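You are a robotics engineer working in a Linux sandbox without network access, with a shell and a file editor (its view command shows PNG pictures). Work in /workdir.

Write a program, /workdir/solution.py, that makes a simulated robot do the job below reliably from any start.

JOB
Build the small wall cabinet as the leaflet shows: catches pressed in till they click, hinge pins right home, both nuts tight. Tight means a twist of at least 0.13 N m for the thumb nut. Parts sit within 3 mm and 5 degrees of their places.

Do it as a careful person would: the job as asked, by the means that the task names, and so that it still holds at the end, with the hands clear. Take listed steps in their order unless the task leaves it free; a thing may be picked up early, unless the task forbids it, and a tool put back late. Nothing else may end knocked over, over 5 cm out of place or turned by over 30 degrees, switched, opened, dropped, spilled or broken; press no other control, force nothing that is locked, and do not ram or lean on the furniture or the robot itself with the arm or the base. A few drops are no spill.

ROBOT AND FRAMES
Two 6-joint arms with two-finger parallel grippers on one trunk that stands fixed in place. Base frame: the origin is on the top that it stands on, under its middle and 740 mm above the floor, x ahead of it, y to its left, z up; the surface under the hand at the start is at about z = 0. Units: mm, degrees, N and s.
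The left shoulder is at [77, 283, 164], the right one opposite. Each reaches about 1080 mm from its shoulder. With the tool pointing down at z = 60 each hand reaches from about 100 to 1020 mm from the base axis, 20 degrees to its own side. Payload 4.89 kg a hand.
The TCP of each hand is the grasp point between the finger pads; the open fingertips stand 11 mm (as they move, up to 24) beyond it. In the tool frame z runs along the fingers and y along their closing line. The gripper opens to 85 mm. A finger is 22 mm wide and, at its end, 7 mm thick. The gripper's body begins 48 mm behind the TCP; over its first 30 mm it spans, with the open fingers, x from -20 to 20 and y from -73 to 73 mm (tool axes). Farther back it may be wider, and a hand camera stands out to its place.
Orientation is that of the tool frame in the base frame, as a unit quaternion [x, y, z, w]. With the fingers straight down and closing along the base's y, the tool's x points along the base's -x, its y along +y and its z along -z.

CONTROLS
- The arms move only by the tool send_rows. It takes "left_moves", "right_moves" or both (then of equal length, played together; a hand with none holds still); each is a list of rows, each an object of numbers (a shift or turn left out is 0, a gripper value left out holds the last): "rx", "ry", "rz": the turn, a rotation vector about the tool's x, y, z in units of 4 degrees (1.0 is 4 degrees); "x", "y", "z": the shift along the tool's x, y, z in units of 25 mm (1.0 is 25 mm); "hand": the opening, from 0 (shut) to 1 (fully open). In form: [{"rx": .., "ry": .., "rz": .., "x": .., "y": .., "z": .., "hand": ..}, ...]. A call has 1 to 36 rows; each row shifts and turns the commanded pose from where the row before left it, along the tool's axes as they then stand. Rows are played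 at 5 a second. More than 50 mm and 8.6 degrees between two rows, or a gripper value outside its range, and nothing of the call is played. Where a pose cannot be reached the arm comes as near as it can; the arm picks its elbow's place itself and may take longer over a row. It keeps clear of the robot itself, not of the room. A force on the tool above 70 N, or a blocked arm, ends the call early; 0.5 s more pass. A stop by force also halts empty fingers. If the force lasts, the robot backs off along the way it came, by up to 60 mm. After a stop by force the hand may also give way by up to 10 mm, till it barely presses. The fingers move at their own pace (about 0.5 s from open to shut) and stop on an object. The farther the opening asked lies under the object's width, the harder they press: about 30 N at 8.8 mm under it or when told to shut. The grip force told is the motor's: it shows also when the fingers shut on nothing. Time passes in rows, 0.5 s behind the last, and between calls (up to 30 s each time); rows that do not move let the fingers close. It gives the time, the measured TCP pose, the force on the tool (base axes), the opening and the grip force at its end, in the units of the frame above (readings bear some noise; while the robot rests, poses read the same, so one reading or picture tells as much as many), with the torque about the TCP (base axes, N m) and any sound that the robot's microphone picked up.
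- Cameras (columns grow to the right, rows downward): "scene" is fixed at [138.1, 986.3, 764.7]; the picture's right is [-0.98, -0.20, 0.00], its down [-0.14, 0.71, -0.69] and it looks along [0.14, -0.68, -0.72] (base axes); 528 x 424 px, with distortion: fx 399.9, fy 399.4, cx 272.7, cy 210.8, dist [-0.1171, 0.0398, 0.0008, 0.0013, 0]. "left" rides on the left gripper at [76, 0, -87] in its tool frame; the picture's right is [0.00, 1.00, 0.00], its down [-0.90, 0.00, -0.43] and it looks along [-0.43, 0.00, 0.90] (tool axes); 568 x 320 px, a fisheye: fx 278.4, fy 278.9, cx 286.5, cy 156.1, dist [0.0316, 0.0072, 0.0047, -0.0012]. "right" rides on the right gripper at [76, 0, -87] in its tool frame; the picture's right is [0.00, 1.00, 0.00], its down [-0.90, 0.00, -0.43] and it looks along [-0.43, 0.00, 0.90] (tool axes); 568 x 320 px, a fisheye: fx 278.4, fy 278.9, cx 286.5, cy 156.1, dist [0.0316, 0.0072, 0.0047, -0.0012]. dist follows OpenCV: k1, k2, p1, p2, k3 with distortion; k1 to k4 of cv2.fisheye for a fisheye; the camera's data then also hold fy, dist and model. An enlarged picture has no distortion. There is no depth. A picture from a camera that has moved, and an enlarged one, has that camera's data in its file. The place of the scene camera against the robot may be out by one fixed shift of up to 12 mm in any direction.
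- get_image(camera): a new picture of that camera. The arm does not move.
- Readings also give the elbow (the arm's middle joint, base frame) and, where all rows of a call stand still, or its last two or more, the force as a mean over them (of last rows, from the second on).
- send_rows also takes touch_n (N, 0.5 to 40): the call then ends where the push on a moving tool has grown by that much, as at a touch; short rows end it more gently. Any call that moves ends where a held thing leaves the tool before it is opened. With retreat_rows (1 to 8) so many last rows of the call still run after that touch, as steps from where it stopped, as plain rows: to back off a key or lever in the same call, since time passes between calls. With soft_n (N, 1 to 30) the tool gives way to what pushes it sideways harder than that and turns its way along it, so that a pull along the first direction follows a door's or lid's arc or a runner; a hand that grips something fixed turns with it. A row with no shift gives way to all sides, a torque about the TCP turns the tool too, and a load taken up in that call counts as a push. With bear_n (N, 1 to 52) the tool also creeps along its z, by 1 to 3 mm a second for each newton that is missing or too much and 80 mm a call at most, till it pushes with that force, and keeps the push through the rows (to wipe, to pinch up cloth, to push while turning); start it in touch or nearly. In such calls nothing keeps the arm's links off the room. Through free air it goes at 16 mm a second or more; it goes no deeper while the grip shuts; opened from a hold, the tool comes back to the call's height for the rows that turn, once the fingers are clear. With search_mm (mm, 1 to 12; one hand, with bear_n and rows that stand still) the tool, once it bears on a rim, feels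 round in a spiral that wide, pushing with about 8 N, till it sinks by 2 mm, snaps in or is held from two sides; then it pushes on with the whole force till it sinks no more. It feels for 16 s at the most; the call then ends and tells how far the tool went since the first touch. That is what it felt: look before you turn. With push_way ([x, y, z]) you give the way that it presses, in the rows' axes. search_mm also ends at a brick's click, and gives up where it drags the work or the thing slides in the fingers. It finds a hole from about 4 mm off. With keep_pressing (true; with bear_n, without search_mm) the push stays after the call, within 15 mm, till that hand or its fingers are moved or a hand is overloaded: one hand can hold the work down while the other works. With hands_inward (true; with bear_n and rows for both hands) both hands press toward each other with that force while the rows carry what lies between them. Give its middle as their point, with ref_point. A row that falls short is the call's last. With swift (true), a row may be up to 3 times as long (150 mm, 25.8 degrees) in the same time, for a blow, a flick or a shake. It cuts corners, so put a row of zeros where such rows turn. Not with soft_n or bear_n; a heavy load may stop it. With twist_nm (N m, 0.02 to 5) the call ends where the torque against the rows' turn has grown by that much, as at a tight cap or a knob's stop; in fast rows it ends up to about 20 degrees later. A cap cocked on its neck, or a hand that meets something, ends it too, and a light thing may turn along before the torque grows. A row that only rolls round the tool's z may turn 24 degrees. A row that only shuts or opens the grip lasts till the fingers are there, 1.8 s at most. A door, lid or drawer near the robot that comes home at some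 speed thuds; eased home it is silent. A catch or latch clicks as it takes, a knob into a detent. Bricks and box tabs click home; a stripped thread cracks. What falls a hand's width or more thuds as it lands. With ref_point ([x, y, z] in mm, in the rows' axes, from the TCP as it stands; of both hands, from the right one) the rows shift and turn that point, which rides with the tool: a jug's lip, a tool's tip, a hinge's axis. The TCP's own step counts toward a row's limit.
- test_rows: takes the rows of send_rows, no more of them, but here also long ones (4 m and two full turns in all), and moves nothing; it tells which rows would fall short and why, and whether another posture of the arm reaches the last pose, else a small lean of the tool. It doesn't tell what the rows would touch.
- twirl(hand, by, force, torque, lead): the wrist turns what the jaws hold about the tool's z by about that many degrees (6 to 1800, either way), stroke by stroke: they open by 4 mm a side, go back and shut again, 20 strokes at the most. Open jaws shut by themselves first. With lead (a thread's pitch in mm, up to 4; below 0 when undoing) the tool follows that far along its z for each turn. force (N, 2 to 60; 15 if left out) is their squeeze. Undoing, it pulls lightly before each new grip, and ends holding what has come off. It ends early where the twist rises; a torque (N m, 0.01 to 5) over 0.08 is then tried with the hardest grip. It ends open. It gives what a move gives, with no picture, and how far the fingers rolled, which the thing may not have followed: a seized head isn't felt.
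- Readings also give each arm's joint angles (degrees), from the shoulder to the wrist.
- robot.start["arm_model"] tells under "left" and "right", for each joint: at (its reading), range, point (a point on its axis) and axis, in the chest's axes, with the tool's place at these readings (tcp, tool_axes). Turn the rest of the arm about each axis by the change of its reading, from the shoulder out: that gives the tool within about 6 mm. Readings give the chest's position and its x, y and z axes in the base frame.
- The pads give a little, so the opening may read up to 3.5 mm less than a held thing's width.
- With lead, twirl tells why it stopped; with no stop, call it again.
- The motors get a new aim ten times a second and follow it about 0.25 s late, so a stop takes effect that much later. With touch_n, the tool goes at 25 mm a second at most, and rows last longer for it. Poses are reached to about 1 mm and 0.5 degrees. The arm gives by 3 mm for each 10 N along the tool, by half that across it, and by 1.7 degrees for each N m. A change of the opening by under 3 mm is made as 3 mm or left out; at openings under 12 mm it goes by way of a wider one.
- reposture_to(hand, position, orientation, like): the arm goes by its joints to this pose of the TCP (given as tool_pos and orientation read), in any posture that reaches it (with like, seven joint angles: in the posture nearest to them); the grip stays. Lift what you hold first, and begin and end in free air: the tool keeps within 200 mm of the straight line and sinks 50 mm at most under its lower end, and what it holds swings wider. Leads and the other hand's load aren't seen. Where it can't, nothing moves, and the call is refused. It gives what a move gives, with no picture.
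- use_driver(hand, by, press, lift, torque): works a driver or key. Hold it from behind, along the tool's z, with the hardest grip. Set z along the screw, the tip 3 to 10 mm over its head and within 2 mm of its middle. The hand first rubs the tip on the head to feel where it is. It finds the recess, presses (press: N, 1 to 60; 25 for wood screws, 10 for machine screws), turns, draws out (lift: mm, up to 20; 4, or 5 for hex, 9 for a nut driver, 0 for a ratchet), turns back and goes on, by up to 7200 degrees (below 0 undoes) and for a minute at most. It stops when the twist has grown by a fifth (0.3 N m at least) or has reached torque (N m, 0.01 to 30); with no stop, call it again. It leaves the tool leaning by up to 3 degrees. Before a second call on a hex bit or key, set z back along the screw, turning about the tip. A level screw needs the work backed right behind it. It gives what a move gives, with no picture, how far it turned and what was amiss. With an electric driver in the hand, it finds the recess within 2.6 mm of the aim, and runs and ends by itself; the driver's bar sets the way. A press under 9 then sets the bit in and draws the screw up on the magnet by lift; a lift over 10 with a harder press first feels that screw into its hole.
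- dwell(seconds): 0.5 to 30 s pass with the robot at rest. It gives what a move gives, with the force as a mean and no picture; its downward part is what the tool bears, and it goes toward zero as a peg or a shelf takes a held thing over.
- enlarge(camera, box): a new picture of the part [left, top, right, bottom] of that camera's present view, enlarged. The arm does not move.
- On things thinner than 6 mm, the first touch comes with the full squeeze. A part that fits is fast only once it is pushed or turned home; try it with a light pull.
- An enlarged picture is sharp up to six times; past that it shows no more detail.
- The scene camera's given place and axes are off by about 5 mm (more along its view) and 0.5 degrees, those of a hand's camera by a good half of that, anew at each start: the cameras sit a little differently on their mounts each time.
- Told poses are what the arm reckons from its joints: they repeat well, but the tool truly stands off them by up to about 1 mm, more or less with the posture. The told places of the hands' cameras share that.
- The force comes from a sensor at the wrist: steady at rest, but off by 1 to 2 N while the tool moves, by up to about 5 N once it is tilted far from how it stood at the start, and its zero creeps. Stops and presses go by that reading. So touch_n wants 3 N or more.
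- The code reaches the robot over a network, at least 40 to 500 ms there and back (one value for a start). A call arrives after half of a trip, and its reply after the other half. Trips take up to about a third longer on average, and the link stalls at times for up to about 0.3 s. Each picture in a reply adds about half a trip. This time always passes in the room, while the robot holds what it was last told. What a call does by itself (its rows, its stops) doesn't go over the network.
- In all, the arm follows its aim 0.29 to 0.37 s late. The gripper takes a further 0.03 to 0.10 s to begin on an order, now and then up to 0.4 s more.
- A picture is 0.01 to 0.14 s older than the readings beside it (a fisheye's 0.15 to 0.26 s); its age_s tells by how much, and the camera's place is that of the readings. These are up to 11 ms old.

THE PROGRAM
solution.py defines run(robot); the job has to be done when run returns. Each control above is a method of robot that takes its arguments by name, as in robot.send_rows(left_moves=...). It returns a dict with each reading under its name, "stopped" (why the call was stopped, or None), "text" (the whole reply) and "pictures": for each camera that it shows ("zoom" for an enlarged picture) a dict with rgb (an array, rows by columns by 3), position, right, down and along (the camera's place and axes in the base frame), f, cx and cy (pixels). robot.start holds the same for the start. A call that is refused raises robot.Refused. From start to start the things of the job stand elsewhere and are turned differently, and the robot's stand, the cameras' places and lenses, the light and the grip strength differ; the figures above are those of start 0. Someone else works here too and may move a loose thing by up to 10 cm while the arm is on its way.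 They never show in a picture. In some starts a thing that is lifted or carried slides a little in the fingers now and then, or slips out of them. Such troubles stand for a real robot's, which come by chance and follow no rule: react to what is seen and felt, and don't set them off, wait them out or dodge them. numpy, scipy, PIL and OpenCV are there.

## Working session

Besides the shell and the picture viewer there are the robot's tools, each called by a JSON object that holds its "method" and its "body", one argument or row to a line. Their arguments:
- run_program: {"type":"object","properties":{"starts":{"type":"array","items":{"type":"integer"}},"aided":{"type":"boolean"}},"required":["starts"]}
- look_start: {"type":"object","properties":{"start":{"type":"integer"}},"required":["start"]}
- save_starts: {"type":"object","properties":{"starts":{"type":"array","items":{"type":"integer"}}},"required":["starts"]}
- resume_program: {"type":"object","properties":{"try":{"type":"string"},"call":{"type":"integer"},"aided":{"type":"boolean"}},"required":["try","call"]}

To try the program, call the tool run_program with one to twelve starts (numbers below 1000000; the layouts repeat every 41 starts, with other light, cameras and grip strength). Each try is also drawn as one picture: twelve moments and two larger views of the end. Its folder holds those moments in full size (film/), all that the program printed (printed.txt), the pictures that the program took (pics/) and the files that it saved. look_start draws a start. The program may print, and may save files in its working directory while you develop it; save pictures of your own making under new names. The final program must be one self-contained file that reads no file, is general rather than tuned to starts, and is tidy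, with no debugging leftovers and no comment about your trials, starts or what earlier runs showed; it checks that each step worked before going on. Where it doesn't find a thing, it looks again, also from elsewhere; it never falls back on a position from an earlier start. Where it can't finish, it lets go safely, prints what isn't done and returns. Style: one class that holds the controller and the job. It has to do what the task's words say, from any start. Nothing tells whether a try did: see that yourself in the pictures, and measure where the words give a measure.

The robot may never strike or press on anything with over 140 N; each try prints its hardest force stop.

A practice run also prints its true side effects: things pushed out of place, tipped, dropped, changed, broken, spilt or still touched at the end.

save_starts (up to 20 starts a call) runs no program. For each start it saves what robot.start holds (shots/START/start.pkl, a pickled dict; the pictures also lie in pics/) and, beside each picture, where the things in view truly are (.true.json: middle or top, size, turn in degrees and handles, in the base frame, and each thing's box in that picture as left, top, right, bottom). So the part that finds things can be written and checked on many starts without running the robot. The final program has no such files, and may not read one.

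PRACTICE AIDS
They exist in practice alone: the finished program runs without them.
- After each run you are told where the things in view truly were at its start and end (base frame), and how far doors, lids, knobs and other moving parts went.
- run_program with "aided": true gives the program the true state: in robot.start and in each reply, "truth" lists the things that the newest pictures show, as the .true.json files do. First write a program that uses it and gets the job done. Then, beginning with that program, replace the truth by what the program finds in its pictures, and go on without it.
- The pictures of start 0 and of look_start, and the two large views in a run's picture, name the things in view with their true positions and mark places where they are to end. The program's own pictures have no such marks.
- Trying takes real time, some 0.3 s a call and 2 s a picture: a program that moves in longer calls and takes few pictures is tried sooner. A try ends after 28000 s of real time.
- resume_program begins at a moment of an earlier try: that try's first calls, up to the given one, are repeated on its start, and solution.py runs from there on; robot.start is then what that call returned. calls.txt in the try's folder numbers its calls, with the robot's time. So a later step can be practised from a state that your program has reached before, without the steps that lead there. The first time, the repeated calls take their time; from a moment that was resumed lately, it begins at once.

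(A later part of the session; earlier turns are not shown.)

```bash
cd /workdir && cat src/20_motion.py src/30_vision.py
```

```text
class CabinetBuilder:
    """The controller of both arms, and the job."""

    def __init__(self, robot):
        self.robot = robot
        self.state = robot.start
        self.mount = {hand: MOUNT for hand in HANDS}
        self.held = {hand: None for hand in HANDS}
        self.things = []
        self.cabinet = None
        self.survey_pictures = []
        self.clutter = np.array([[0.0, 0.0, -1000.0, 0.0]])
        self.mistaken = []
        self.hindered = []
        self.calibrated = set()
        pictures, model = robot.start["pictures"], robot.start["arm_model"]
        self.lens = {hand: pictures[hand] for hand in HANDS}
        told = [np.array(model[hand]["tool_axes"]).T @ MOUNT[:3, :3] for hand in HANDS]
        seen = [self.camera_axes(pictures[hand]) for hand in HANDS]
        self.axes_fix = Rotation.from_matrix([a @ b.T for a, b in zip(told, seen)]).mean().as_matrix()

    # ------------------------------------------------------------------ readings

    def call(self, name, **arguments):
        reply = getattr(self.robot, name)(**arguments)
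        if "clock" in reply:
            self.state = reply
        return reply

    def pose(self, hand):
        T = shift(*self.state[hand + "_tool_pos"])
        T[:3, :3] = Rotation.from_quat(self.state[hand + "_orientation"]).as_matrix()
        return T

    def width(self, hand):
        return self.state[hand + "_gripper_width"]

    def force(self, hand):
        return np.array(self.state[hand + "_contact_force"])

    def torque(self, hand):
        return np.array(self.state[hand + "_ft_torque"])

    # ------------------------------------------------------------------ reach and clearance

    @staticmethod
    def joints(hand, T):
        """The joint angles and the links (as balls) of an arm with its tool at T; None out of reach."""
        mirror = np.array([1.0, SIDE[hand], 1.0])
        tool_x, tool_z = T[:3, 0] * mirror, T[:3, 2] * mirror
        base = np.array([60.0, 420.0, 164.0])
        wrist3 = T[:3, 3] * mirror - 241.8 * tool_z
        out = wrist3 - base
        radius = np.hypot(out[0], out[1])
        if radius < 140:
            return None
        heading = np.arctan2(out[1], out[0]) + np.arcsin(134 / radius)
        ahead = np.array([np.cos(heading), np.sin(heading), 0.0])
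        inward = np.array([ahead[1], -ahead[0], 0.0])
        in_plane = np.hypot(tool_z @ ahead, tool_z[2])
        axis = (tool_z @ ahead * UP - tool_z[2] * ahead) / max(in_plane, 1e-6)
        wrist2 = wrist3 - 100 * axis
        far, high = (wrist2 - base) @ ahead, wrist2[2] - base[2]
        cosine = (far ** 2 + high ** 2 - 425 ** 2 - 392 ** 2) / (2 * 425 * 392)
        if abs(cosine) > 1:
            return None
        bend = np.arccos(cosine)
        lean = np.arctan2(far, high) - np.arctan2(392 * np.sin(bend), 425 + 392 * cosine)
        q = np.degrees([-heading, lean, bend, lean + bend - np.arctan2(axis @ ahead, axis[2]) + np.pi / 2,
                        np.arctan2(in_plane, tool_z @ inward),
                        np.arctan2(tool_x @ np.cross(tool_z, axis), -tool_x @ axis)])
        q[3] = (q[3] + 76) % 360 - 76
        if (q < (-168, -93, 8, -63, 12, -173)).any() or (q > (168, 110, 162.5, 270, 168, 173)).any():
            return None
        elbow = base + 425 * (np.sin(lean) * ahead + np.cos(lean) * UP)
        wrist1 = wrist2 - 127 * inward
        inner = np.vstack([beads(base - 150 * UP, base, 62, 5), beads(base + 35 * inward, base + 138 * inward, 60, 4),
                           beads(base + 138 * inward + (elbow - base) * 0.15, elbow + 138 * inward, 50, 10)])
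        middle = np.vstack([beads(elbow + 138 * inward, elbow, 60, 3), beads(elbow, wrist1, 42, 9)])
        outer = np.vstack([beads(wrist1, wrist2, 42, 4), beads(wrist2, wrist3, 42, 3),
                           beads(wrist3 - 15 * tool_z, wrist3 + 100 * tool_z, 40, 4)])
        for balls in (inner, middle, outer):
            balls[:, :3] *= mirror
        return q, inner, middle, outer

    @staticmethod
    @lru_cache(64)
    def gripper_balls(width):
        """The gripper and its camera in the tool frame."""
        tip, half = fingertip(width), width / 2
        balls = [[0, 0, -72, 26], [0, 0, -100, 37], [0, 0, -128, 38], [55, 0, -120, 20],
                 [81, 10, -98, 19], [81, -10, -98, 19]]
        for s in (1, -1):
            balls += [[x, s * (half + 3.3), tip - z, 3.4] for x in (-7.6, 0, 7.6) for z in (3.4, 10, 17)]
            balls += [[x, s * (half + 6), tip - 25, 7.5] for x in (-4, 4)]
            balls += [[x, s * (half + 12), tip - 40, 11] for x in (-4, 4)]
            balls += [[0, s * (half + 19), tip - 54, 14], [0, s * (0.5 * half + 36), -47, 14],
                      [0, s * (0.25 * half + 48), -65, 14], [0, s * 34, -75, 20]]
        return np.array(balls, float)

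    def hand_balls(self, hand, T, width=None):
        """The gripper at T with what it holds."""
        balls, thing = self.gripper_balls(self.width(hand) if width is None else width), self.held[hand]
        if thing is not None:
            balls = np.vstack([balls, np.c_[at(thing.in_hand, filling(thing.name)[:, :3]), filling(thing.name)[:, 3]]])
        return np.c_[at(T, balls[:, :3]), balls[:, 3]]

    @staticmethod
    def gap(a, b):
        return (cdist(a[:, :3], b[:, :3]) - a[:, None, 3] - b[None, :, 3]).min()

    def robot_gap(self, hand, T, width=None, other=None):
        """The least distance of the hand at T from the robot itself, the other hand being at `other`."""
        arm = self.joints(hand, T)
        if arm is None:
            return -np.inf
        moving = np.vstack([arm[3], self.hand_balls(hand, T, width)])
        least = min(self.gap(moving, arm[1]), 4 * (143 - arm[0][2]))
        moving = np.vstack([moving, arm[2], arm[1][-8:]])
        least = min(least, self.gap(moving, MAST))
        other = self.pose(OTHER[hand]) if other is None else other
        rest = self.joints(OTHER[hand], other)
        if rest is not None:
            least = min(least, self.gap(moving, np.vstack([*rest[1:], self.hand_balls(OTHER[hand], other)])))
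        return least

    def clearance(self, balls, ignore=()):
        """The least distance of balls from the wall and the known things."""
        boxes = [(thing.pose @ centre, half) for thing in self.things for centre, half in KINDS[thing.name].boxes
                 if not any(thing is other for other in (*ignore, *self.held.values()))]
        least = (WALL_X - balls[:, 0] - balls[:, 3]).min()
        if boxes:
            centres, halves = (np.array(column) for column in zip(*boxes))
            outside = np.abs((balls[:, :3] - centres[:, None, :3, 3]) @ centres[:, :3, :3]) - halves[:, None]
            least = min(least, (norm(np.maximum(outside, 0)) + np.minimum(outside.max(2), 0) - balls[:, 3]).min())
        return least

    def room_gap(self, hand, T, width=None):
        """The least distance of the arm with its hand at T from the table and the known things."""
        balls = np.vstack([*self.joints(hand, T)[2:], self.hand_balls(hand, T, width)])
        return min(self.clearance(balls), (balls[:, 2] - balls[:, 3]).min())

    # ------------------------------------------------------------------ motion

    @staticmethod
    def rows_along(poses, step=48.0, turn=8.4):
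        rows = []
        for A, B in zip(poses, poses[1:]):
            way, rotation = B[:3, 3] - A[:3, 3], turn_between(A, B)
            count = int(max(norm(way) / step, norm(rotation) / turn)) + 1
            for i in range(count):
                axes = (A @ spin(rotation * i / count))[:3, :3]
                values = np.r_[axes.T @ way / 25, rotation / 4] / count
                rows.append(dict(zip(("x", "y", "z", "rx", "ry", "rz"), values.tolist())))
        return rows

    def send(self, hand, rows, **options):
        """Plays rows, and gives the last reply."""
        for first in range(0, len(rows), 36):
            reply = self.call("send_rows", **{hand + "_moves": rows[first:first + 36]}, **options)
            self.check_load(hand)
            if reply["stopped"] or "out of reach" in reply["text"]:
                break
        return reply

    def move(self, hand, *poses, step=48.0, turn=8.4, rest=0, opening=None, **options):
        """Goes through the poses in straight lines and stands still for `rest` rows."""
        rows = self.rows_along([self.pose(hand), *poses], step, turn) + [{} for _ in range(rest)]
        if opening is not None:
            rows[0]["hand"] = opening / 85
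        return self.send(hand, rows, **options)

    def slide(self, hand, way, **options):
        """Shifts the tool by a vector in the base frame."""
        return self.move(hand, shift(*way) @ self.pose(hand), **options)

    def grip(self, hand, opening):
        return self.send(hand, [{"hand": opening / 85}])

    @staticmethod
    def arcs(hand, A, B):
        """The ways from A to B round the arm's base, for each way of turning the wrist."""
        base = np.array([60.0, 420.0 * SIDE[hand]])

        def coordinates(T):
            out = T[:2, 3] - base
            axis = np.cross(-UP, T[:3, 2])
            tilt = unit(axis) * np.degrees(np.arctan2(norm(axis), -T[2, 2]))
            return np.r_[np.arctan2(out[1], out[0]), norm(out), T[2, 3], yaw_of(spin(-tilt) @ T @ DOWN), tilt]

        a, b = coordinates(A), coordinates(B)
        short = wrap(b[3] - a[3])
        for roll in (short, short - np.copysign(360, short)):
            change = b - a
            change[3] = roll
            length = np.hypot(change[0] * max(a[1], b[1]), norm(change[1:3]))
            count = int(max(length / 46, np.hypot(roll, norm(change[4:])) / 8.2)) + 1
            steps = [a + change * i / count for i in range(1, count + 1)]
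            yield [shift(*base + c[1] * np.array([np.cos(c[0]), np.sin(c[0])]), c[2]) @ spin(c[4:])
                   @ spin(UP * c[3]) @ DOWN for c in steps]

    def way_is_clear(self, hand, poses, width, margin):
        last = self.joints(hand, self.pose(hand))
        for T in poses:
            arm = self.joints(hand, T)
            if arm is None or (last is not None and np.abs(arm[0] - last[0]).max() > 90):
                return False
            last = arm
        return all(self.robot_gap(hand, T, width) > 0 and self.room_gap(hand, T, width) > margin for T in poses)

    def ways(self, hand, goal, width):
        """Ways to the goal that are clear of what is known: up, round the base and down. Low ones first."""
        start = self.pose(hand)
        base = np.array([60.0, 420.0 * SIDE[hand]])
        for rise in (0, 40, 90, 160, 240):
            height = max(start[2, 3], goal[2, 3]) + rise
            A, B = shift(z=height - start[2, 3]) @ start, shift(z=height - goal[2, 3]) @ goal
            easy = [shift(*unit(T[:2, 3] - base) * (np.clip(norm(T[:2, 3] - base), 430, 700) - norm(T[:2, 3] - base)))
                    @ T for T in (A, B)]
            for stops in ([A, B], [A, *easy, B]):
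                legs = [list(self.arcs(hand, P, Q)) for P, Q in zip(stops, stops[1:])]
                for choice in (0, 1):
                    across = [T for i, leg in enumerate(legs) for T in leg[choice if i == len(legs) // 2 else 0]]
                    if self.way_is_clear(hand, across, width, 12.0):
                        yield [T for T, wanted in ((A, height > start[2, 3] + 1),) if wanted] + across \
                            + [T for T, wanted in ((goal, height > goal[2, 3] + 1),) if wanted]

    def travel(self, hand, goal, then=(), opening=None, rest=3, step=48.0, turn=8.4):
        """Takes the hand through free air to a pose from which it can go on to `then`. Gives what hinders, if anything."""
        width = self.width(hand) if opening is None else max(opening, self.width(hand))
        verdict = "the other arm or a thing"
        for way in islice(self.ways(hand, goal, width), 4):
            outline = self.rows_along([self.pose(hand), *way[len(way) // 28::len(way) // 28 + 1], goal, *then], 2000, 170)
            verdict = self.call("test_rows", **{hand + "_moves": outline})["text"]
            if "every row is in reach" in verdict:
                if self.move(hand, *way, step=step, turn=turn, rest=rest, opening=opening)["stopped"]:
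                    raise RuntimeError("the hand met something on its way")
                return None if norm(self.pose(hand)[:3, 3] - goal[:3, 3]) < 12 else self.state["text"]
        return verdict

    def parked(self, hand, heading=75.0):
        """A pose out of the other hand's way, the arm pointing `heading` degrees to its own side."""
        side = SIDE[hand]
        return frame((60, 420 * side, 340), heading * side) @ shift(450, -134 * side, 0) @ DOWN

    def park(self, hand, heading=75.0):
        goal = self.parked(hand, heading)
        return norm(self.pose(hand)[:3, 3] - goal[:3, 3]) < 20 or not self.travel(hand, goal, rest=0)

    def go(self, hand, goal, then=(), **options):
        """Travels to a pose, the other arm making room first where it has to. False if it cannot be done."""
        other = OTHER[hand]

        def room(place):
            return min(self.robot_gap(hand, T, other=place) for T in (goal, *then))

        rooms = {heading: min(room(self.parked(other, heading)), 50) for heading in PARKING}
        headings = sorted(PARKING, key=lambda heading: -rooms[heading])[:2]
        if rooms[headings[0]] < 0:
            return False
        for heading in [None] * int(room(None) >= rooms[headings[0]]) + headings:
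            if heading is not None:
                self.park(other, heading)
            hindrance = self.travel(hand, goal, then, **options)
            if hindrance is None or "other arm" not in hindrance:
                return hindrance is None
        return False
    # ------------------------------------------------------------------ pictures

    @staticmethod
    def camera_axes(picture):
        return Rotation.from_matrix(np.array([picture["right"], picture["down"], picture["along"]]).T).as_matrix()

    def shoot(self, hand, points):
        """An enlarged picture from a hand at rest that just holds these points."""
        seen = at(inv(self.pose(hand) @ self.mount[hand]), points)
        seen = seen[:, :2] / np.maximum(seen[:, 2:], 0.4 * norm(seen)[:, None])
        low, high = seen.min(0), seen.max(0)
        middle, half = (low + high) / 2, max((high - low).max() / 2, 0.17)
        ends = np.array([middle - (half, 0), middle + (half, 0)])
        lens = self.lens[hand]
        angle = np.arctan(norm(ends))
        angle = angle * (1 + np.polyval(np.r_[lens["dist"][::-1], 0], angle ** 2))
        pixels = (lens["cx"], lens["cy"]) + lens["f"] * angle[:, None] * unit(ends)
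        rows, columns = lens["rgb"].shape[:2]
        row = int(np.clip(pixels[:, 1].mean(), 4, rows - 4))
        box = [int(np.clip(pixels[0, 0], 0, columns - 60)), row - 4, int(np.clip(pixels[1, 0], 60, columns)), row + 4]
        picture = self.call("enlarge", camera=hand, box=box)["pictures"]["zoom"]
        tool = self.pose(hand)
        tool[:3, :3] = self.axes_fix @ self.camera_axes(picture) @ MOUNT[:3, :3].T
        picture = {"rgb": picture["rgb"].astype(np.float32), "f": picture["f"], "hand": hand, "tool": tool,
                   "centre": np.array([picture["cx"], picture["cy"]]), "width": self.width(hand)}
        picture["free"] = self.free_view(picture)
        return picture

    @staticmethod
    def ring(centre, radius, count=16):
        angles = np.linspace(0, 2 * np.pi, count, endpoint=False)
        return np.asarray(centre, float) + radius * np.c_[np.cos(angles), np.sin(angles), np.zeros(count)]
```

```bash
cd /workdir && cat src/35_fit.py src/40_find.py
```

```text
    def camera(self, picture):
        return picture["tool"] @ self.mount[picture["hand"]]

    @staticmethod
    def project(picture, points):
        """Pixels of points given in the camera's frame."""
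        return picture["centre"] + picture["f"] * points[..., :2] / np.maximum(points[..., 2:], 1.0)

    def free_view(self, picture):
        """The mask of a picture's pixels that neither the robot nor its load hides."""
        hand = picture["hand"]
        balls = []
        for h, T in ((hand, picture["tool"]), (OTHER[hand], self.pose(OTHER[hand]))):
            arm = self.joints(h, T)
            balls += [self.hand_balls(h, T) + (0, 0, 0, 2.0 if h in self.calibrated else 6.0)]
            balls += [links + (0, 0, 0, 14.0) for links in (arm or ())[1:2 if h == hand else 4]]
        balls = np.vstack(balls)
        centres = at(inv(self.camera(picture)), balls[:, :3])
        mask = np.ones(picture["rgb"].shape[:2], np.uint8)
        for centre, radius in zip(centres, balls[:, 3]):
            if centre[2] > radius + 4:
                across = unit(np.cross(centre, (1.0, 0.0, 0.0)))
                rim = at(np.c_[across, np.cross(unit(centre), across), centre, centre], self.ring((0, 0, 0), radius))
                cv2.fillConvexPoly(mask, self.project(picture, rim).clip(-4000, 4000).astype(np.int32), 0)
        mask[:4], mask[-4:], mask[:, :4], mask[:, -4:] = 0, 0, 0, 0
        return mask

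    def in_sight(self, picture, points):
        """Which of the points (camera frame) the picture shows."""
        pixels = self.project(picture, points).clip(0, np.array(picture["free"].shape[::-1]) - 1).astype(int)
        return (points[..., 2] > 10) & (picture["free"][pixels[..., 1], pixels[..., 0]] > 0)

    def flatten(self, picture, image, centre, cells, scale):
        """An image of the picture as a map of the level plane round a centre, and where that map holds."""
        steps = np.arange(-cells, cells + 1) * scale
        points = np.asarray(centre, float) + np.dstack([*np.meshgrid(steps, steps), np.zeros((len(steps),) * 2)])
        points = at(inv(self.camera(picture)), points)
        blur = 0.4 * scale * picture["f"] / max(self.camera(picture)[2, 3] - centre[2], 50.0)
        pixels = self.project(picture, points).astype(np.float32)
        flat = cv2.remap(cv2.GaussianBlur(image, (0, 0), blur), pixels[..., 0], pixels[..., 1], cv2.INTER_LINEAR,
                         None, cv2.BORDER_REPLICATE)
        return flat, self.in_sight(picture, points)

    @staticmethod
    def traced(edges, mapping):
        """Edges on a plane that `mapping` takes points to: places, directions and normals to the brighter side."""
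        places = mapping(edges[:, :3])
        along = unit(mapping(edges[:, :3] + 0.1 * edges[:, 3:6]) - places)
        normals = along[:, ::-1] * (-1, 1)
        normals[((mapping(edges[:, :3] + 0.1 * edges[:, 6:]) - places) * normals).sum(1) < 0] *= -1
        return places, along, normals

    def scan(self, picture, shade, outline, pose, radius, turns, scale, count=1):
        """The best places (score, pose) of an outline, shifted up to a radius from a pose and turned about z."""
        eye = self.camera(picture)[:3, 3]
        level = at(pose, outline(at(inv(pose), eye))[:, :3])[:, 2].mean()
        centre = np.r_[pose[:2, 3], level]
        poses = [shift(*centre) @ spin(UP * turn) @ shift(*-centre) @ pose for turn in turns]
        traces = [self.traced(moved(T, outline(at(inv(T), eye))),
                              lambda p: (eye + (p - eye) * (level - eye[2]) / (p[:, 2:] - eye[2]) - centre)[:, :2] / scale)
                  for T in poses]
        margin = int(max(np.abs(trace[0]).max() for trace in traces)) + 2
        cells = margin + int(radius / scale)
        flat, seen = self.flatten(picture, shade(picture["rgb"]), centre, cells, scale)
        flat = cv2.GaussianBlur(flat, (0, 0), 0.7)
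        slope = np.array(np.gradient(flat)[::-1])
        maps = np.float32(np.r_[slope / (np.hypot(*slope) + 0.03 * np.abs(flat) + 1.0), [np.ones_like(flat)]] * seen)
        scores = []
        for places, _, normals in traces:
            sums = []
            for layer, values in zip(maps, (*normals.T, 1.0)):
                template = np.zeros((2 * margin + 1,) * 2, np.float32)
                np.add.at(template, tuple(np.round(places[:, ::-1] + margin).astype(int).T), values)
                sums.append(cv2.matchTemplate(layer, template, cv2.TM_CCORR))
            scores.append((sums[0] + sums[1]) / (0.2 * len(places) + 0.8 * np.maximum(sums[2], 0.4 * len(places))))
        best, which = np.max(scores, 0), np.argmax(scores, 0)
        rows, columns = np.nonzero(best >= cv2.dilate(best, np.ones((2 * int(6 / scale) + 3,) * 2)))
        order = np.argsort(-best[rows, columns])[:count]
        return [(float(best[r, c]), shift(*(np.array([c, r]) - cells + margin) * scale) @ poses[which[r, c]])
                for r, c in zip(rows[order], columns[order])]

    def colours(self, picture, points):
        """The picture's colours at points of the base frame."""
        pixels = self.project(picture, at(inv(self.camera(picture)), points)).astype(np.float32)[None]
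        return cv2.remap(picture["rgb"], pixels, None, cv2.INTER_LINEAR, None, cv2.BORDER_REPLICATE)[0]

    def match(self, picture, shade, edges, reach):
        """For edges in the camera's frame: the nearest like edges in the picture, their normals and contrasts."""
        pixels, along, normals = self.traced(edges, lambda points: self.project(picture, points))
        steps = np.arange(-np.ceil(reach) - 3, np.ceil(reach) + 3.1, 0.5)
        profile = 0
        for offset in (-1.5, 0, 1.5):
            grid = ((pixels + offset * along)[:, None] + normals[:, None] * steps[:, None]).astype(np.float32)
            profile += cv2.remap(shade, grid[..., 0], grid[..., 1], cv2.INTER_LINEAR, None, cv2.BORDER_REPLICATE) / 3
        slope = 2 * gaussian_filter1d(profile, 1.6, axis=1, order=1)
        slope = np.where(edges[:, 6:].any(1)[:, None], slope, np.abs(slope))
        peaks = np.zeros(slope.shape, bool)
        peaks[:, 5:-5] = (slope[:, 5:-5] >= slope[:, 4:-6]) & (slope[:, 5:-5] > slope[:, 6:-4])
        merit = np.where(peaks, np.sqrt(np.maximum(slope, 0)) * np.exp(-0.5 * (steps / reach) ** 2), 0)
        best, rows = merit.argmax(1).clip(1, len(steps) - 2), np.arange(len(edges))
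        a, b, c = (slope[rows, best + k] for k in (-1, 0, 1))
        offsets = steps[best] + (0.25 * (a - c) / np.minimum(a - 2 * b + c, -1e-6)).clip(-0.5, 0.5)
        return pixels + normals * offsets[:, None], normals, np.where(merit[rows, best] > 0, b, 0)

    def fit(self, views, pose, spread, reaches=(4.0, 2.0, 1.0, 0.5), hidden=True):
        """Moves a pose till its outlines lie on the edges of the pictures.

        A view is (picture, shade, outline). `spread` tells how far the pose may be off along and round its
        own axes, `reaches` how far (mm) each round looks. Gives the pose and the share of edges found.
        """
        spread, values, share = np.asarray(spread, float), np.zeros(6), 0.0
        shades = [np.ascontiguousarray(shade(picture["rgb"]), np.float32) for picture, shade, _ in views]

        def placed(v):
            return pose @ shift(*v[:3] * spread[:3]) @ spin(v[3:] * spread[3:])

        for reach in reaches:
            pairs = []
            for (picture, _, outline), shade in zip(views, shades):
                to_camera = inv(self.camera(picture))
                T = to_camera @ placed(values)
                edges = outline(inv(T)[:3, 3])
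                if hidden:
                    edges = edges[self.in_sight(picture, at(T, edges[:, :3]))]
                if len(edges) >= 4:
                    pixels = max(reach * picture["f"] / np.median(at(T, edges[:, :3])[:, 2]), 1.5)
                    found = self.match(picture, shade, moved(T, edges), pixels)
                    pairs.append((picture, to_camera, edges[:, :3], *found, np.full(len(edges), pixels)))
            if not pairs:
                return pose, 0.0
            contrast, width = (np.concatenate([pair[i] for pair in pairs]) for i in (5, 6))
            trust = np.minimum(contrast / (0.5 * np.percentile(contrast, 70) + 1e-6), 1) * (contrast > 1.0)

            def misses(v):
                return np.concatenate([((self.project(picture, at(to_camera @ placed(v), points)) - aims) * normals)
                                       .sum(1) for picture, to_camera, points, aims, normals, _, _ in pairs])

            for softness in (1.0, 0.5, 0.3, 0.3):
                miss = misses(values)
                slopes = np.array([(misses(values + 1e-3 * e) - miss) / 1e-3 for e in np.eye(6)])
                weight = trust / (1 + (miss / (softness * width)) ** 2) ** 2 / np.maximum(width / 3, 1) ** 2
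                values -= np.linalg.solve(slopes * weight @ slopes.T + np.eye(6), slopes @ (weight * miss) + values)
            share = np.mean((np.abs(misses(values)) < np.maximum(0.6 * width, 1.0)) & (contrast > 1.5))
        return placed(values), share

    # ------------------------------------------------------------------ finding things

    def add(self, name, pose):
        thing = SimpleNamespace(name=name, pose=pose, seat=None, in_hand=None, width=None)
        self.things.append(thing)
        return thing

    def forget(self, *things):
        self.things = [other for other in self.things if not any(other is thing for thing in things)]

    def loose(self, *names):
        return [thing for thing in self.things if thing.name in names and thing.seat is None]

    def fitted(self, name):
        return [thing for thing in self.things if thing.name == name and thing.seat is not None]

    def missing(self, name):
        """How many things of a kind have not been found."""
        return KINDS[name].count - sum(thing.name.split()[-1] == name.split()[-1] for thing in self.things)

    def set_cabinet(self, pose):
        self.cabinet.pose = pose
        for thing in self.things:
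            if thing.seat is not None:
                thing.pose = pose @ thing.seat

    @staticmethod
    def covers(thing, points, margin):
        outline, places = corners(thing.name, margin), at(inv(thing.pose), points)
        return ((places > outline.min(0)) & (places < outline.max(0)))[..., :2].all(-1)

    def taken_up(self, name, pose, but=None):
        """Whether another known thing is at this place."""
        carriers = ("strip", "rack") if KINDS[name].boxes[0][1][0] > 50 else ("strip",)
        return any(self.covers(thing, pose[:3, 3], 4.0) for thing in self.things
                   if thing is not but and thing.name not in carriers)

    def spot(self, picture, name, pose, radius, turns=None, count=40):
        """The places (score, pose) round a pose where a picture shows a thing of this kind, best first."""
        sort = KINDS[name]
        turns = np.arange(0, max(sort.turn, 1), sort.step) if turns is None else turns
        scale = min(sort.scale, max(radius / 30, sort.scale / 2))
        return [(score, T) for score, T in self.scan(picture, sort.shade, sort.outline, pose, radius, turns, scale, count)
                if score > sort.least and (not sort.looks or sort.looks(lambda points: self.colours(picture, at(T, points))))]

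    def pick_out(self, name, pictures):
        """Adds the missing things of a kind where the pictures show them best."""
        sort, found = KINDS[name], []
        for picture in pictures if self.missing(name) else ():
            for score, T in self.spot(picture, name, frame((*at(picture["tool"], (-20, 0, 0))[:2], sort.heights[0])), 330):
                score -= 0.12 * sum(other == name and norm(place - T[:2, 3]) < 20 for other, place in self.mistaken)
                if score > sort.least and 0 < T[0, 3] < 640 and norm(self.clutter[:, :2] - T[:2, 3]).min() > 12:
                    found.append((score, T, picture))
        for _, T, picture in sorted(found, key=lambda entry: -entry[0]):
            if self.missing(name) and not self.taken_up(name, T):
                self.add(name, self.hinge_side(picture, name, T) if name in ("cabinet", "door") else T)

    def hinge_side(self, picture, name, pose):
        """The pose or its half turn, whichever has the knuckles where the picture shows them."""
        outline = knuckle_outline(((98, 112), (136, 150)), HINGE_Z) if name == "cabinet" else knuckle_outline(((113, 135),), 0.5)
        pose, _ = self.fit([(picture, lightness, KINDS[name].outline)], pose, (5, 5, 5, 0, 0, 2), (4, 2, 1))
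        return max((pose @ S for S in HALF_TURN),
                   key=lambda T: self.scan(picture, lightness, outline, T, 4, (0,), 1.0)[0][0])

    def against_table(self, points):
        """Which of the points the survey saw at all, and which of them with the bare table behind."""
        seen, bare = np.zeros((2, len(points)), bool)
        for picture in self.survey_pictures:
            rgb = cv2.GaussianBlur(picture["rgb"], (0, 0), 1.5)
            hues = rgb / (rgb.sum(-1, keepdims=True) + 1)
            free = hues[picture["free"] > 0]
            green = free @ (-0.75, 1, -0.25)
            table = np.median(free[green >= np.percentile(green, 75)], 0)
            shown = self.in_sight(picture, at(inv(self.camera(picture)), points))
            seen |= shown
            bare |= shown & (norm(self.colours(dict(picture, rgb=hues), points) - table) < 0.035)
        return seen, bare

    def map_clutter(self):
        """Notes tall things that are not part of the job."""
        xs, ys = np.meshgrid(np.arange(100, 640, 8.0), np.arange(-760, -150, 8.0))
        points = np.c_[xs.ravel(), ys.ravel(), np.full(xs.size, 65.0)]
        seen, bare = self.against_table(points)
        strange = seen & ~bare
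        for thing in self.things:
            strange &= ~self.covers(thing, points, 25.0)
        strange = cv2.morphologyEx(strange.reshape(xs.shape).astype(np.uint8), cv2.MORPH_OPEN, np.ones((4, 4)))
        columns = points[strange.ravel() > 0]
        self.clutter = np.vstack([(0, 0, -1000, 0), *(np.c_[columns[:, :2], np.full((len(columns), 2), (z, 5))]
                                                      for z in (25, 45, 62, 80))])

    def add_fixtures(self, pictures):
        """The leaflet behind the cabinet, the rack under the boards and the strip under the pins."""
        if self.missing("leaflet"):
            far_side = at(self.cabinet.pose, corners("cabinet"))[:, 0].max()
            behind = frame((far_side + 30, self.cabinet.pose[1, 3], 0))
            leaflets = [entry for picture in pictures for entry in self.spot(picture, "leaflet", behind, 140, (-2, 0, 2))
                        if 0 < entry[1][0, 3] - far_side < 130]
            self.add("leaflet", max(leaflets, key=lambda entry: entry[0])[1] if leaflets else shift(-15) @ behind)
        divider, rails = self.loose("divider"), self.loose("rail")
        if divider and rails:
            self.forget(*self.loose("rack"))
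            side = np.sign(at(inv(divider[0].pose), rails[0].pose[:3, 3])[1])
            self.add("rack", divider[0].pose @ shift(0, side * 106, -35))
        pins = [thing.pose[:3, 3] for thing in self.loose("pin")]
        if len(pins) == 2 and abs(norm(pins[1] - pins[0]) - 322) < 25:
            self.forget(*self.loose("strip"))
            along = pins[1] - pins[0]
            self.add("strip", frame((*np.mean(pins, 0)[:2], 0), np.degrees(np.arctan2(along[1], along[0]))))

    def take_stock(self):
        """Notes where the parts that are not fitted yet lie in the survey's pictures."""
        pictures = self.survey_pictures
        self.forget(*self.loose(*PARTS))
        self.clutter = self.clutter[:1]
        self.pick_out("cabinet", pictures)
        if self.missing("cabinet"):
            return
        self.cabinet, = self.loose("cabinet")
        for name in PARTS[:6]:
            self.add_fixtures(pictures)
            self.pick_out(name, pictures)
        self.add_fixtures(pictures)
        self.map_clutter()
        for name in PARTS[6:]:
            self.pick_out(name, pictures)

    def survey(self):
        """Looks over the table, and from more places if something is missing."""
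        self.survey_pictures = []
        for views in VIEWS:
            for hand, place, yaw in views:
                if self.go(hand, frame(place, yaw) @ DOWN, opening=85):
                    sight = at(self.pose(hand) @ MOUNT, [(-198, -270, 300), (198, 126, 300)])
                    self.survey_pictures.append(self.shoot(hand, sight))
            self.take_stock()
            if not self.mistaken and not any(self.missing(name) for name in PARTS):
                break
        self.note("stock", [(t.name, *t.pose[:2, 3].round().tolist(), round(yaw_of(t.pose))) for t in self.things if t.seat is None])
        if self.cabinet is None:
            raise RuntimeError("the cabinet was not found")

    def examine(self, hand, thing, radius=14.0):
        """Measures a thing from where the hand is; False if it is not within the radius of its known place."""
        sort = KINDS[thing.name]
        picture = self.shoot(hand, at(thing.pose, corners(thing.name, radius + 6)))
        turns = np.arange(-3 * sort.step, 3.1 * sort.step, sort.step / 2) if sort.turn else (0,)
        if thing.name == "lying catch":
            turns = np.arange(0, 360, 10)
        eye, found = self.camera(picture)[:3, 3], []
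        for height in {round(thing.pose[2, 3]), *sort.heights}:
            guess = shift(*(thing.pose[:3, 3] - eye) * (height - thing.pose[2, 3]) / (thing.pose[2, 3] - eye[2])) @ thing.pose
            for _, T in [entry for entry in self.spot(picture, thing.name, guess, radius, turns, 5)
                         if not self.taken_up(thing.name, entry[1], thing)][:1]:
                T, share = self.fit([(picture, sort.shade, sort.outline)], T,
                                    (3, 3, 0.3 + 2 * sort.pitch, 0, sort.pitch, 5 * bool(sort.turn)), (2, 1, 0.5, 0.3))
                found.append((norm(T[:2, 3] - thing.pose[:2, 3]), share, T))
        self.note(thing.name, "examine", [(round(d, 1), round(share, 2), T[:3, 3].round(1), round(yaw_of(T), 1), round(57.3 * T[2, 0], 1)) for d, share, T in found])
        if found:
            thing.pose = min(found, key=lambda entry: 0.04 * entry[0] - entry[1])[2]
        return bool(found)

    def find_cabinet(self, picture, radius=12.0):
        """Measures the cabinet in a picture; False if it is not within the radius of its known place."""
        shut = self.fitted("door")
        outline, offset = (door_outline, shut[0].seat) if shut else (cabinet_outline, np.eye(4))
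        span = 3.0 if radius < 30 else 30.0
        score, pose = self.scan(picture, lightness, outline, self.cabinet.pose @ offset, radius,
                                np.arange(-span, span + 0.1, 1.0), 1.5 if radius < 30 else 2.5)[0]
        pose, share = self.fit([(picture, lightness, outline)], pose, (4, 4, 0.5, 0.05, 0.05, 2), (2.5, 1.2, 0.6, 0.4))
        pose = pose @ inv(offset)
        self.note("cabinet", round(score, 2), round(share, 2), pose[:3, 3].round(2), round(yaw_of(pose), 2))
        if share < 0.7 or score < 0.45:
            return False
        self.set_cabinet(frame(pose[:3, 3], yaw_of(pose)))
        return True

    def glance(self, hand):
        """Measures the cabinet from where the hand is."""
        picture = self.shoot(hand, at(self.cabinet.pose, corners("cabinet", 8))[1::2])
        return self.find_cabinet(picture)

    def over_cabinet(self, hand, height, opening=None):
        """Takes the hand over the cabinet, the camera looking across it."""
        centre = self.cabinet.pose[:3, 3]
        yaw = (yaw_of(self.cabinet.pose) + 45) % 90 - 45
        towards = unit(np.array([60.0, 420.0 * SIDE[hand], 0.0]) - centre)
        return any(self.go(hand, frame(centre + nearer * towards, yaw) @ shift(-25, 0, height) @ DOWN, opening=opening)
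                   for nearer in (0, 40, 80, 130))

    def look_for_cabinet(self, hand):
        for height, radius in ((250, 130), (340, 160)):
            if self.over_cabinet(hand, height):
                picture = self.shoot(hand, at(self.cabinet.pose, corners("cabinet", height / 5)))
                if self.find_cabinet(picture) or self.find_cabinet(picture, radius):
                    return picture
        raise RuntimeError("the cabinet was not found")

    def calibrate(self, hand):
        """Finds how the camera sits on the hand: its tilt from the cabinet's rim, its place from the fingers."""
        high = self.look_for_cabinet(hand)
        rim, share = self.fit([(high, lightness, cabinet_outline)], self.cabinet.pose, (5, 5, 5, 1, 1, 1), (2, 1, 0.5, 0.5))
        if share > 0.8:
            turn = spin(high["tool"][:3, :3].T @ np.degrees(np.cross(rim[:3, 2], UP)))
            self.mount[hand] = shift(*MOUNT[:3, 3]) @ turn @ shift(*-MOUNT[:3, 3]) @ MOUNT
        views = []
        for opening in (24.0, 70.0):
            self.over_cabinet(hand, 150, opening)
            half, tip = self.width(hand) / 2 + 14, fingertip(self.width(hand))
            picture = self.shoot(hand, at(self.pose(hand), [(11, y, z) for y in (-half, half) for z in (tip + 12, tip - 20)]))
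            picture["tool"] = np.eye(4)
            views.append((picture, lightness, lambda eye, width=picture["width"]: finger_outline(width)))
        fingers, _ = self.fit(views[:1], np.eye(4), (6, 6, 0, 0, 0, 0), (7, 3, 1), hidden=False)
        fingers, share = self.fit(views, fingers, (4, 4, 4, 0, 0, 0.5), (3, 1.5, 0.6, 0.3), hidden=False)
        self.mount[hand] = inv(fingers) @ self.mount[hand]
        self.note("mount", hand, round(share, 2), (self.mount[hand] - MOUNT)[:3, 3].round(2), turn_between(MOUNT, self.mount[hand]).round(2))
        self.calibrated.add(hand)
        self.find_cabinet(high)
```

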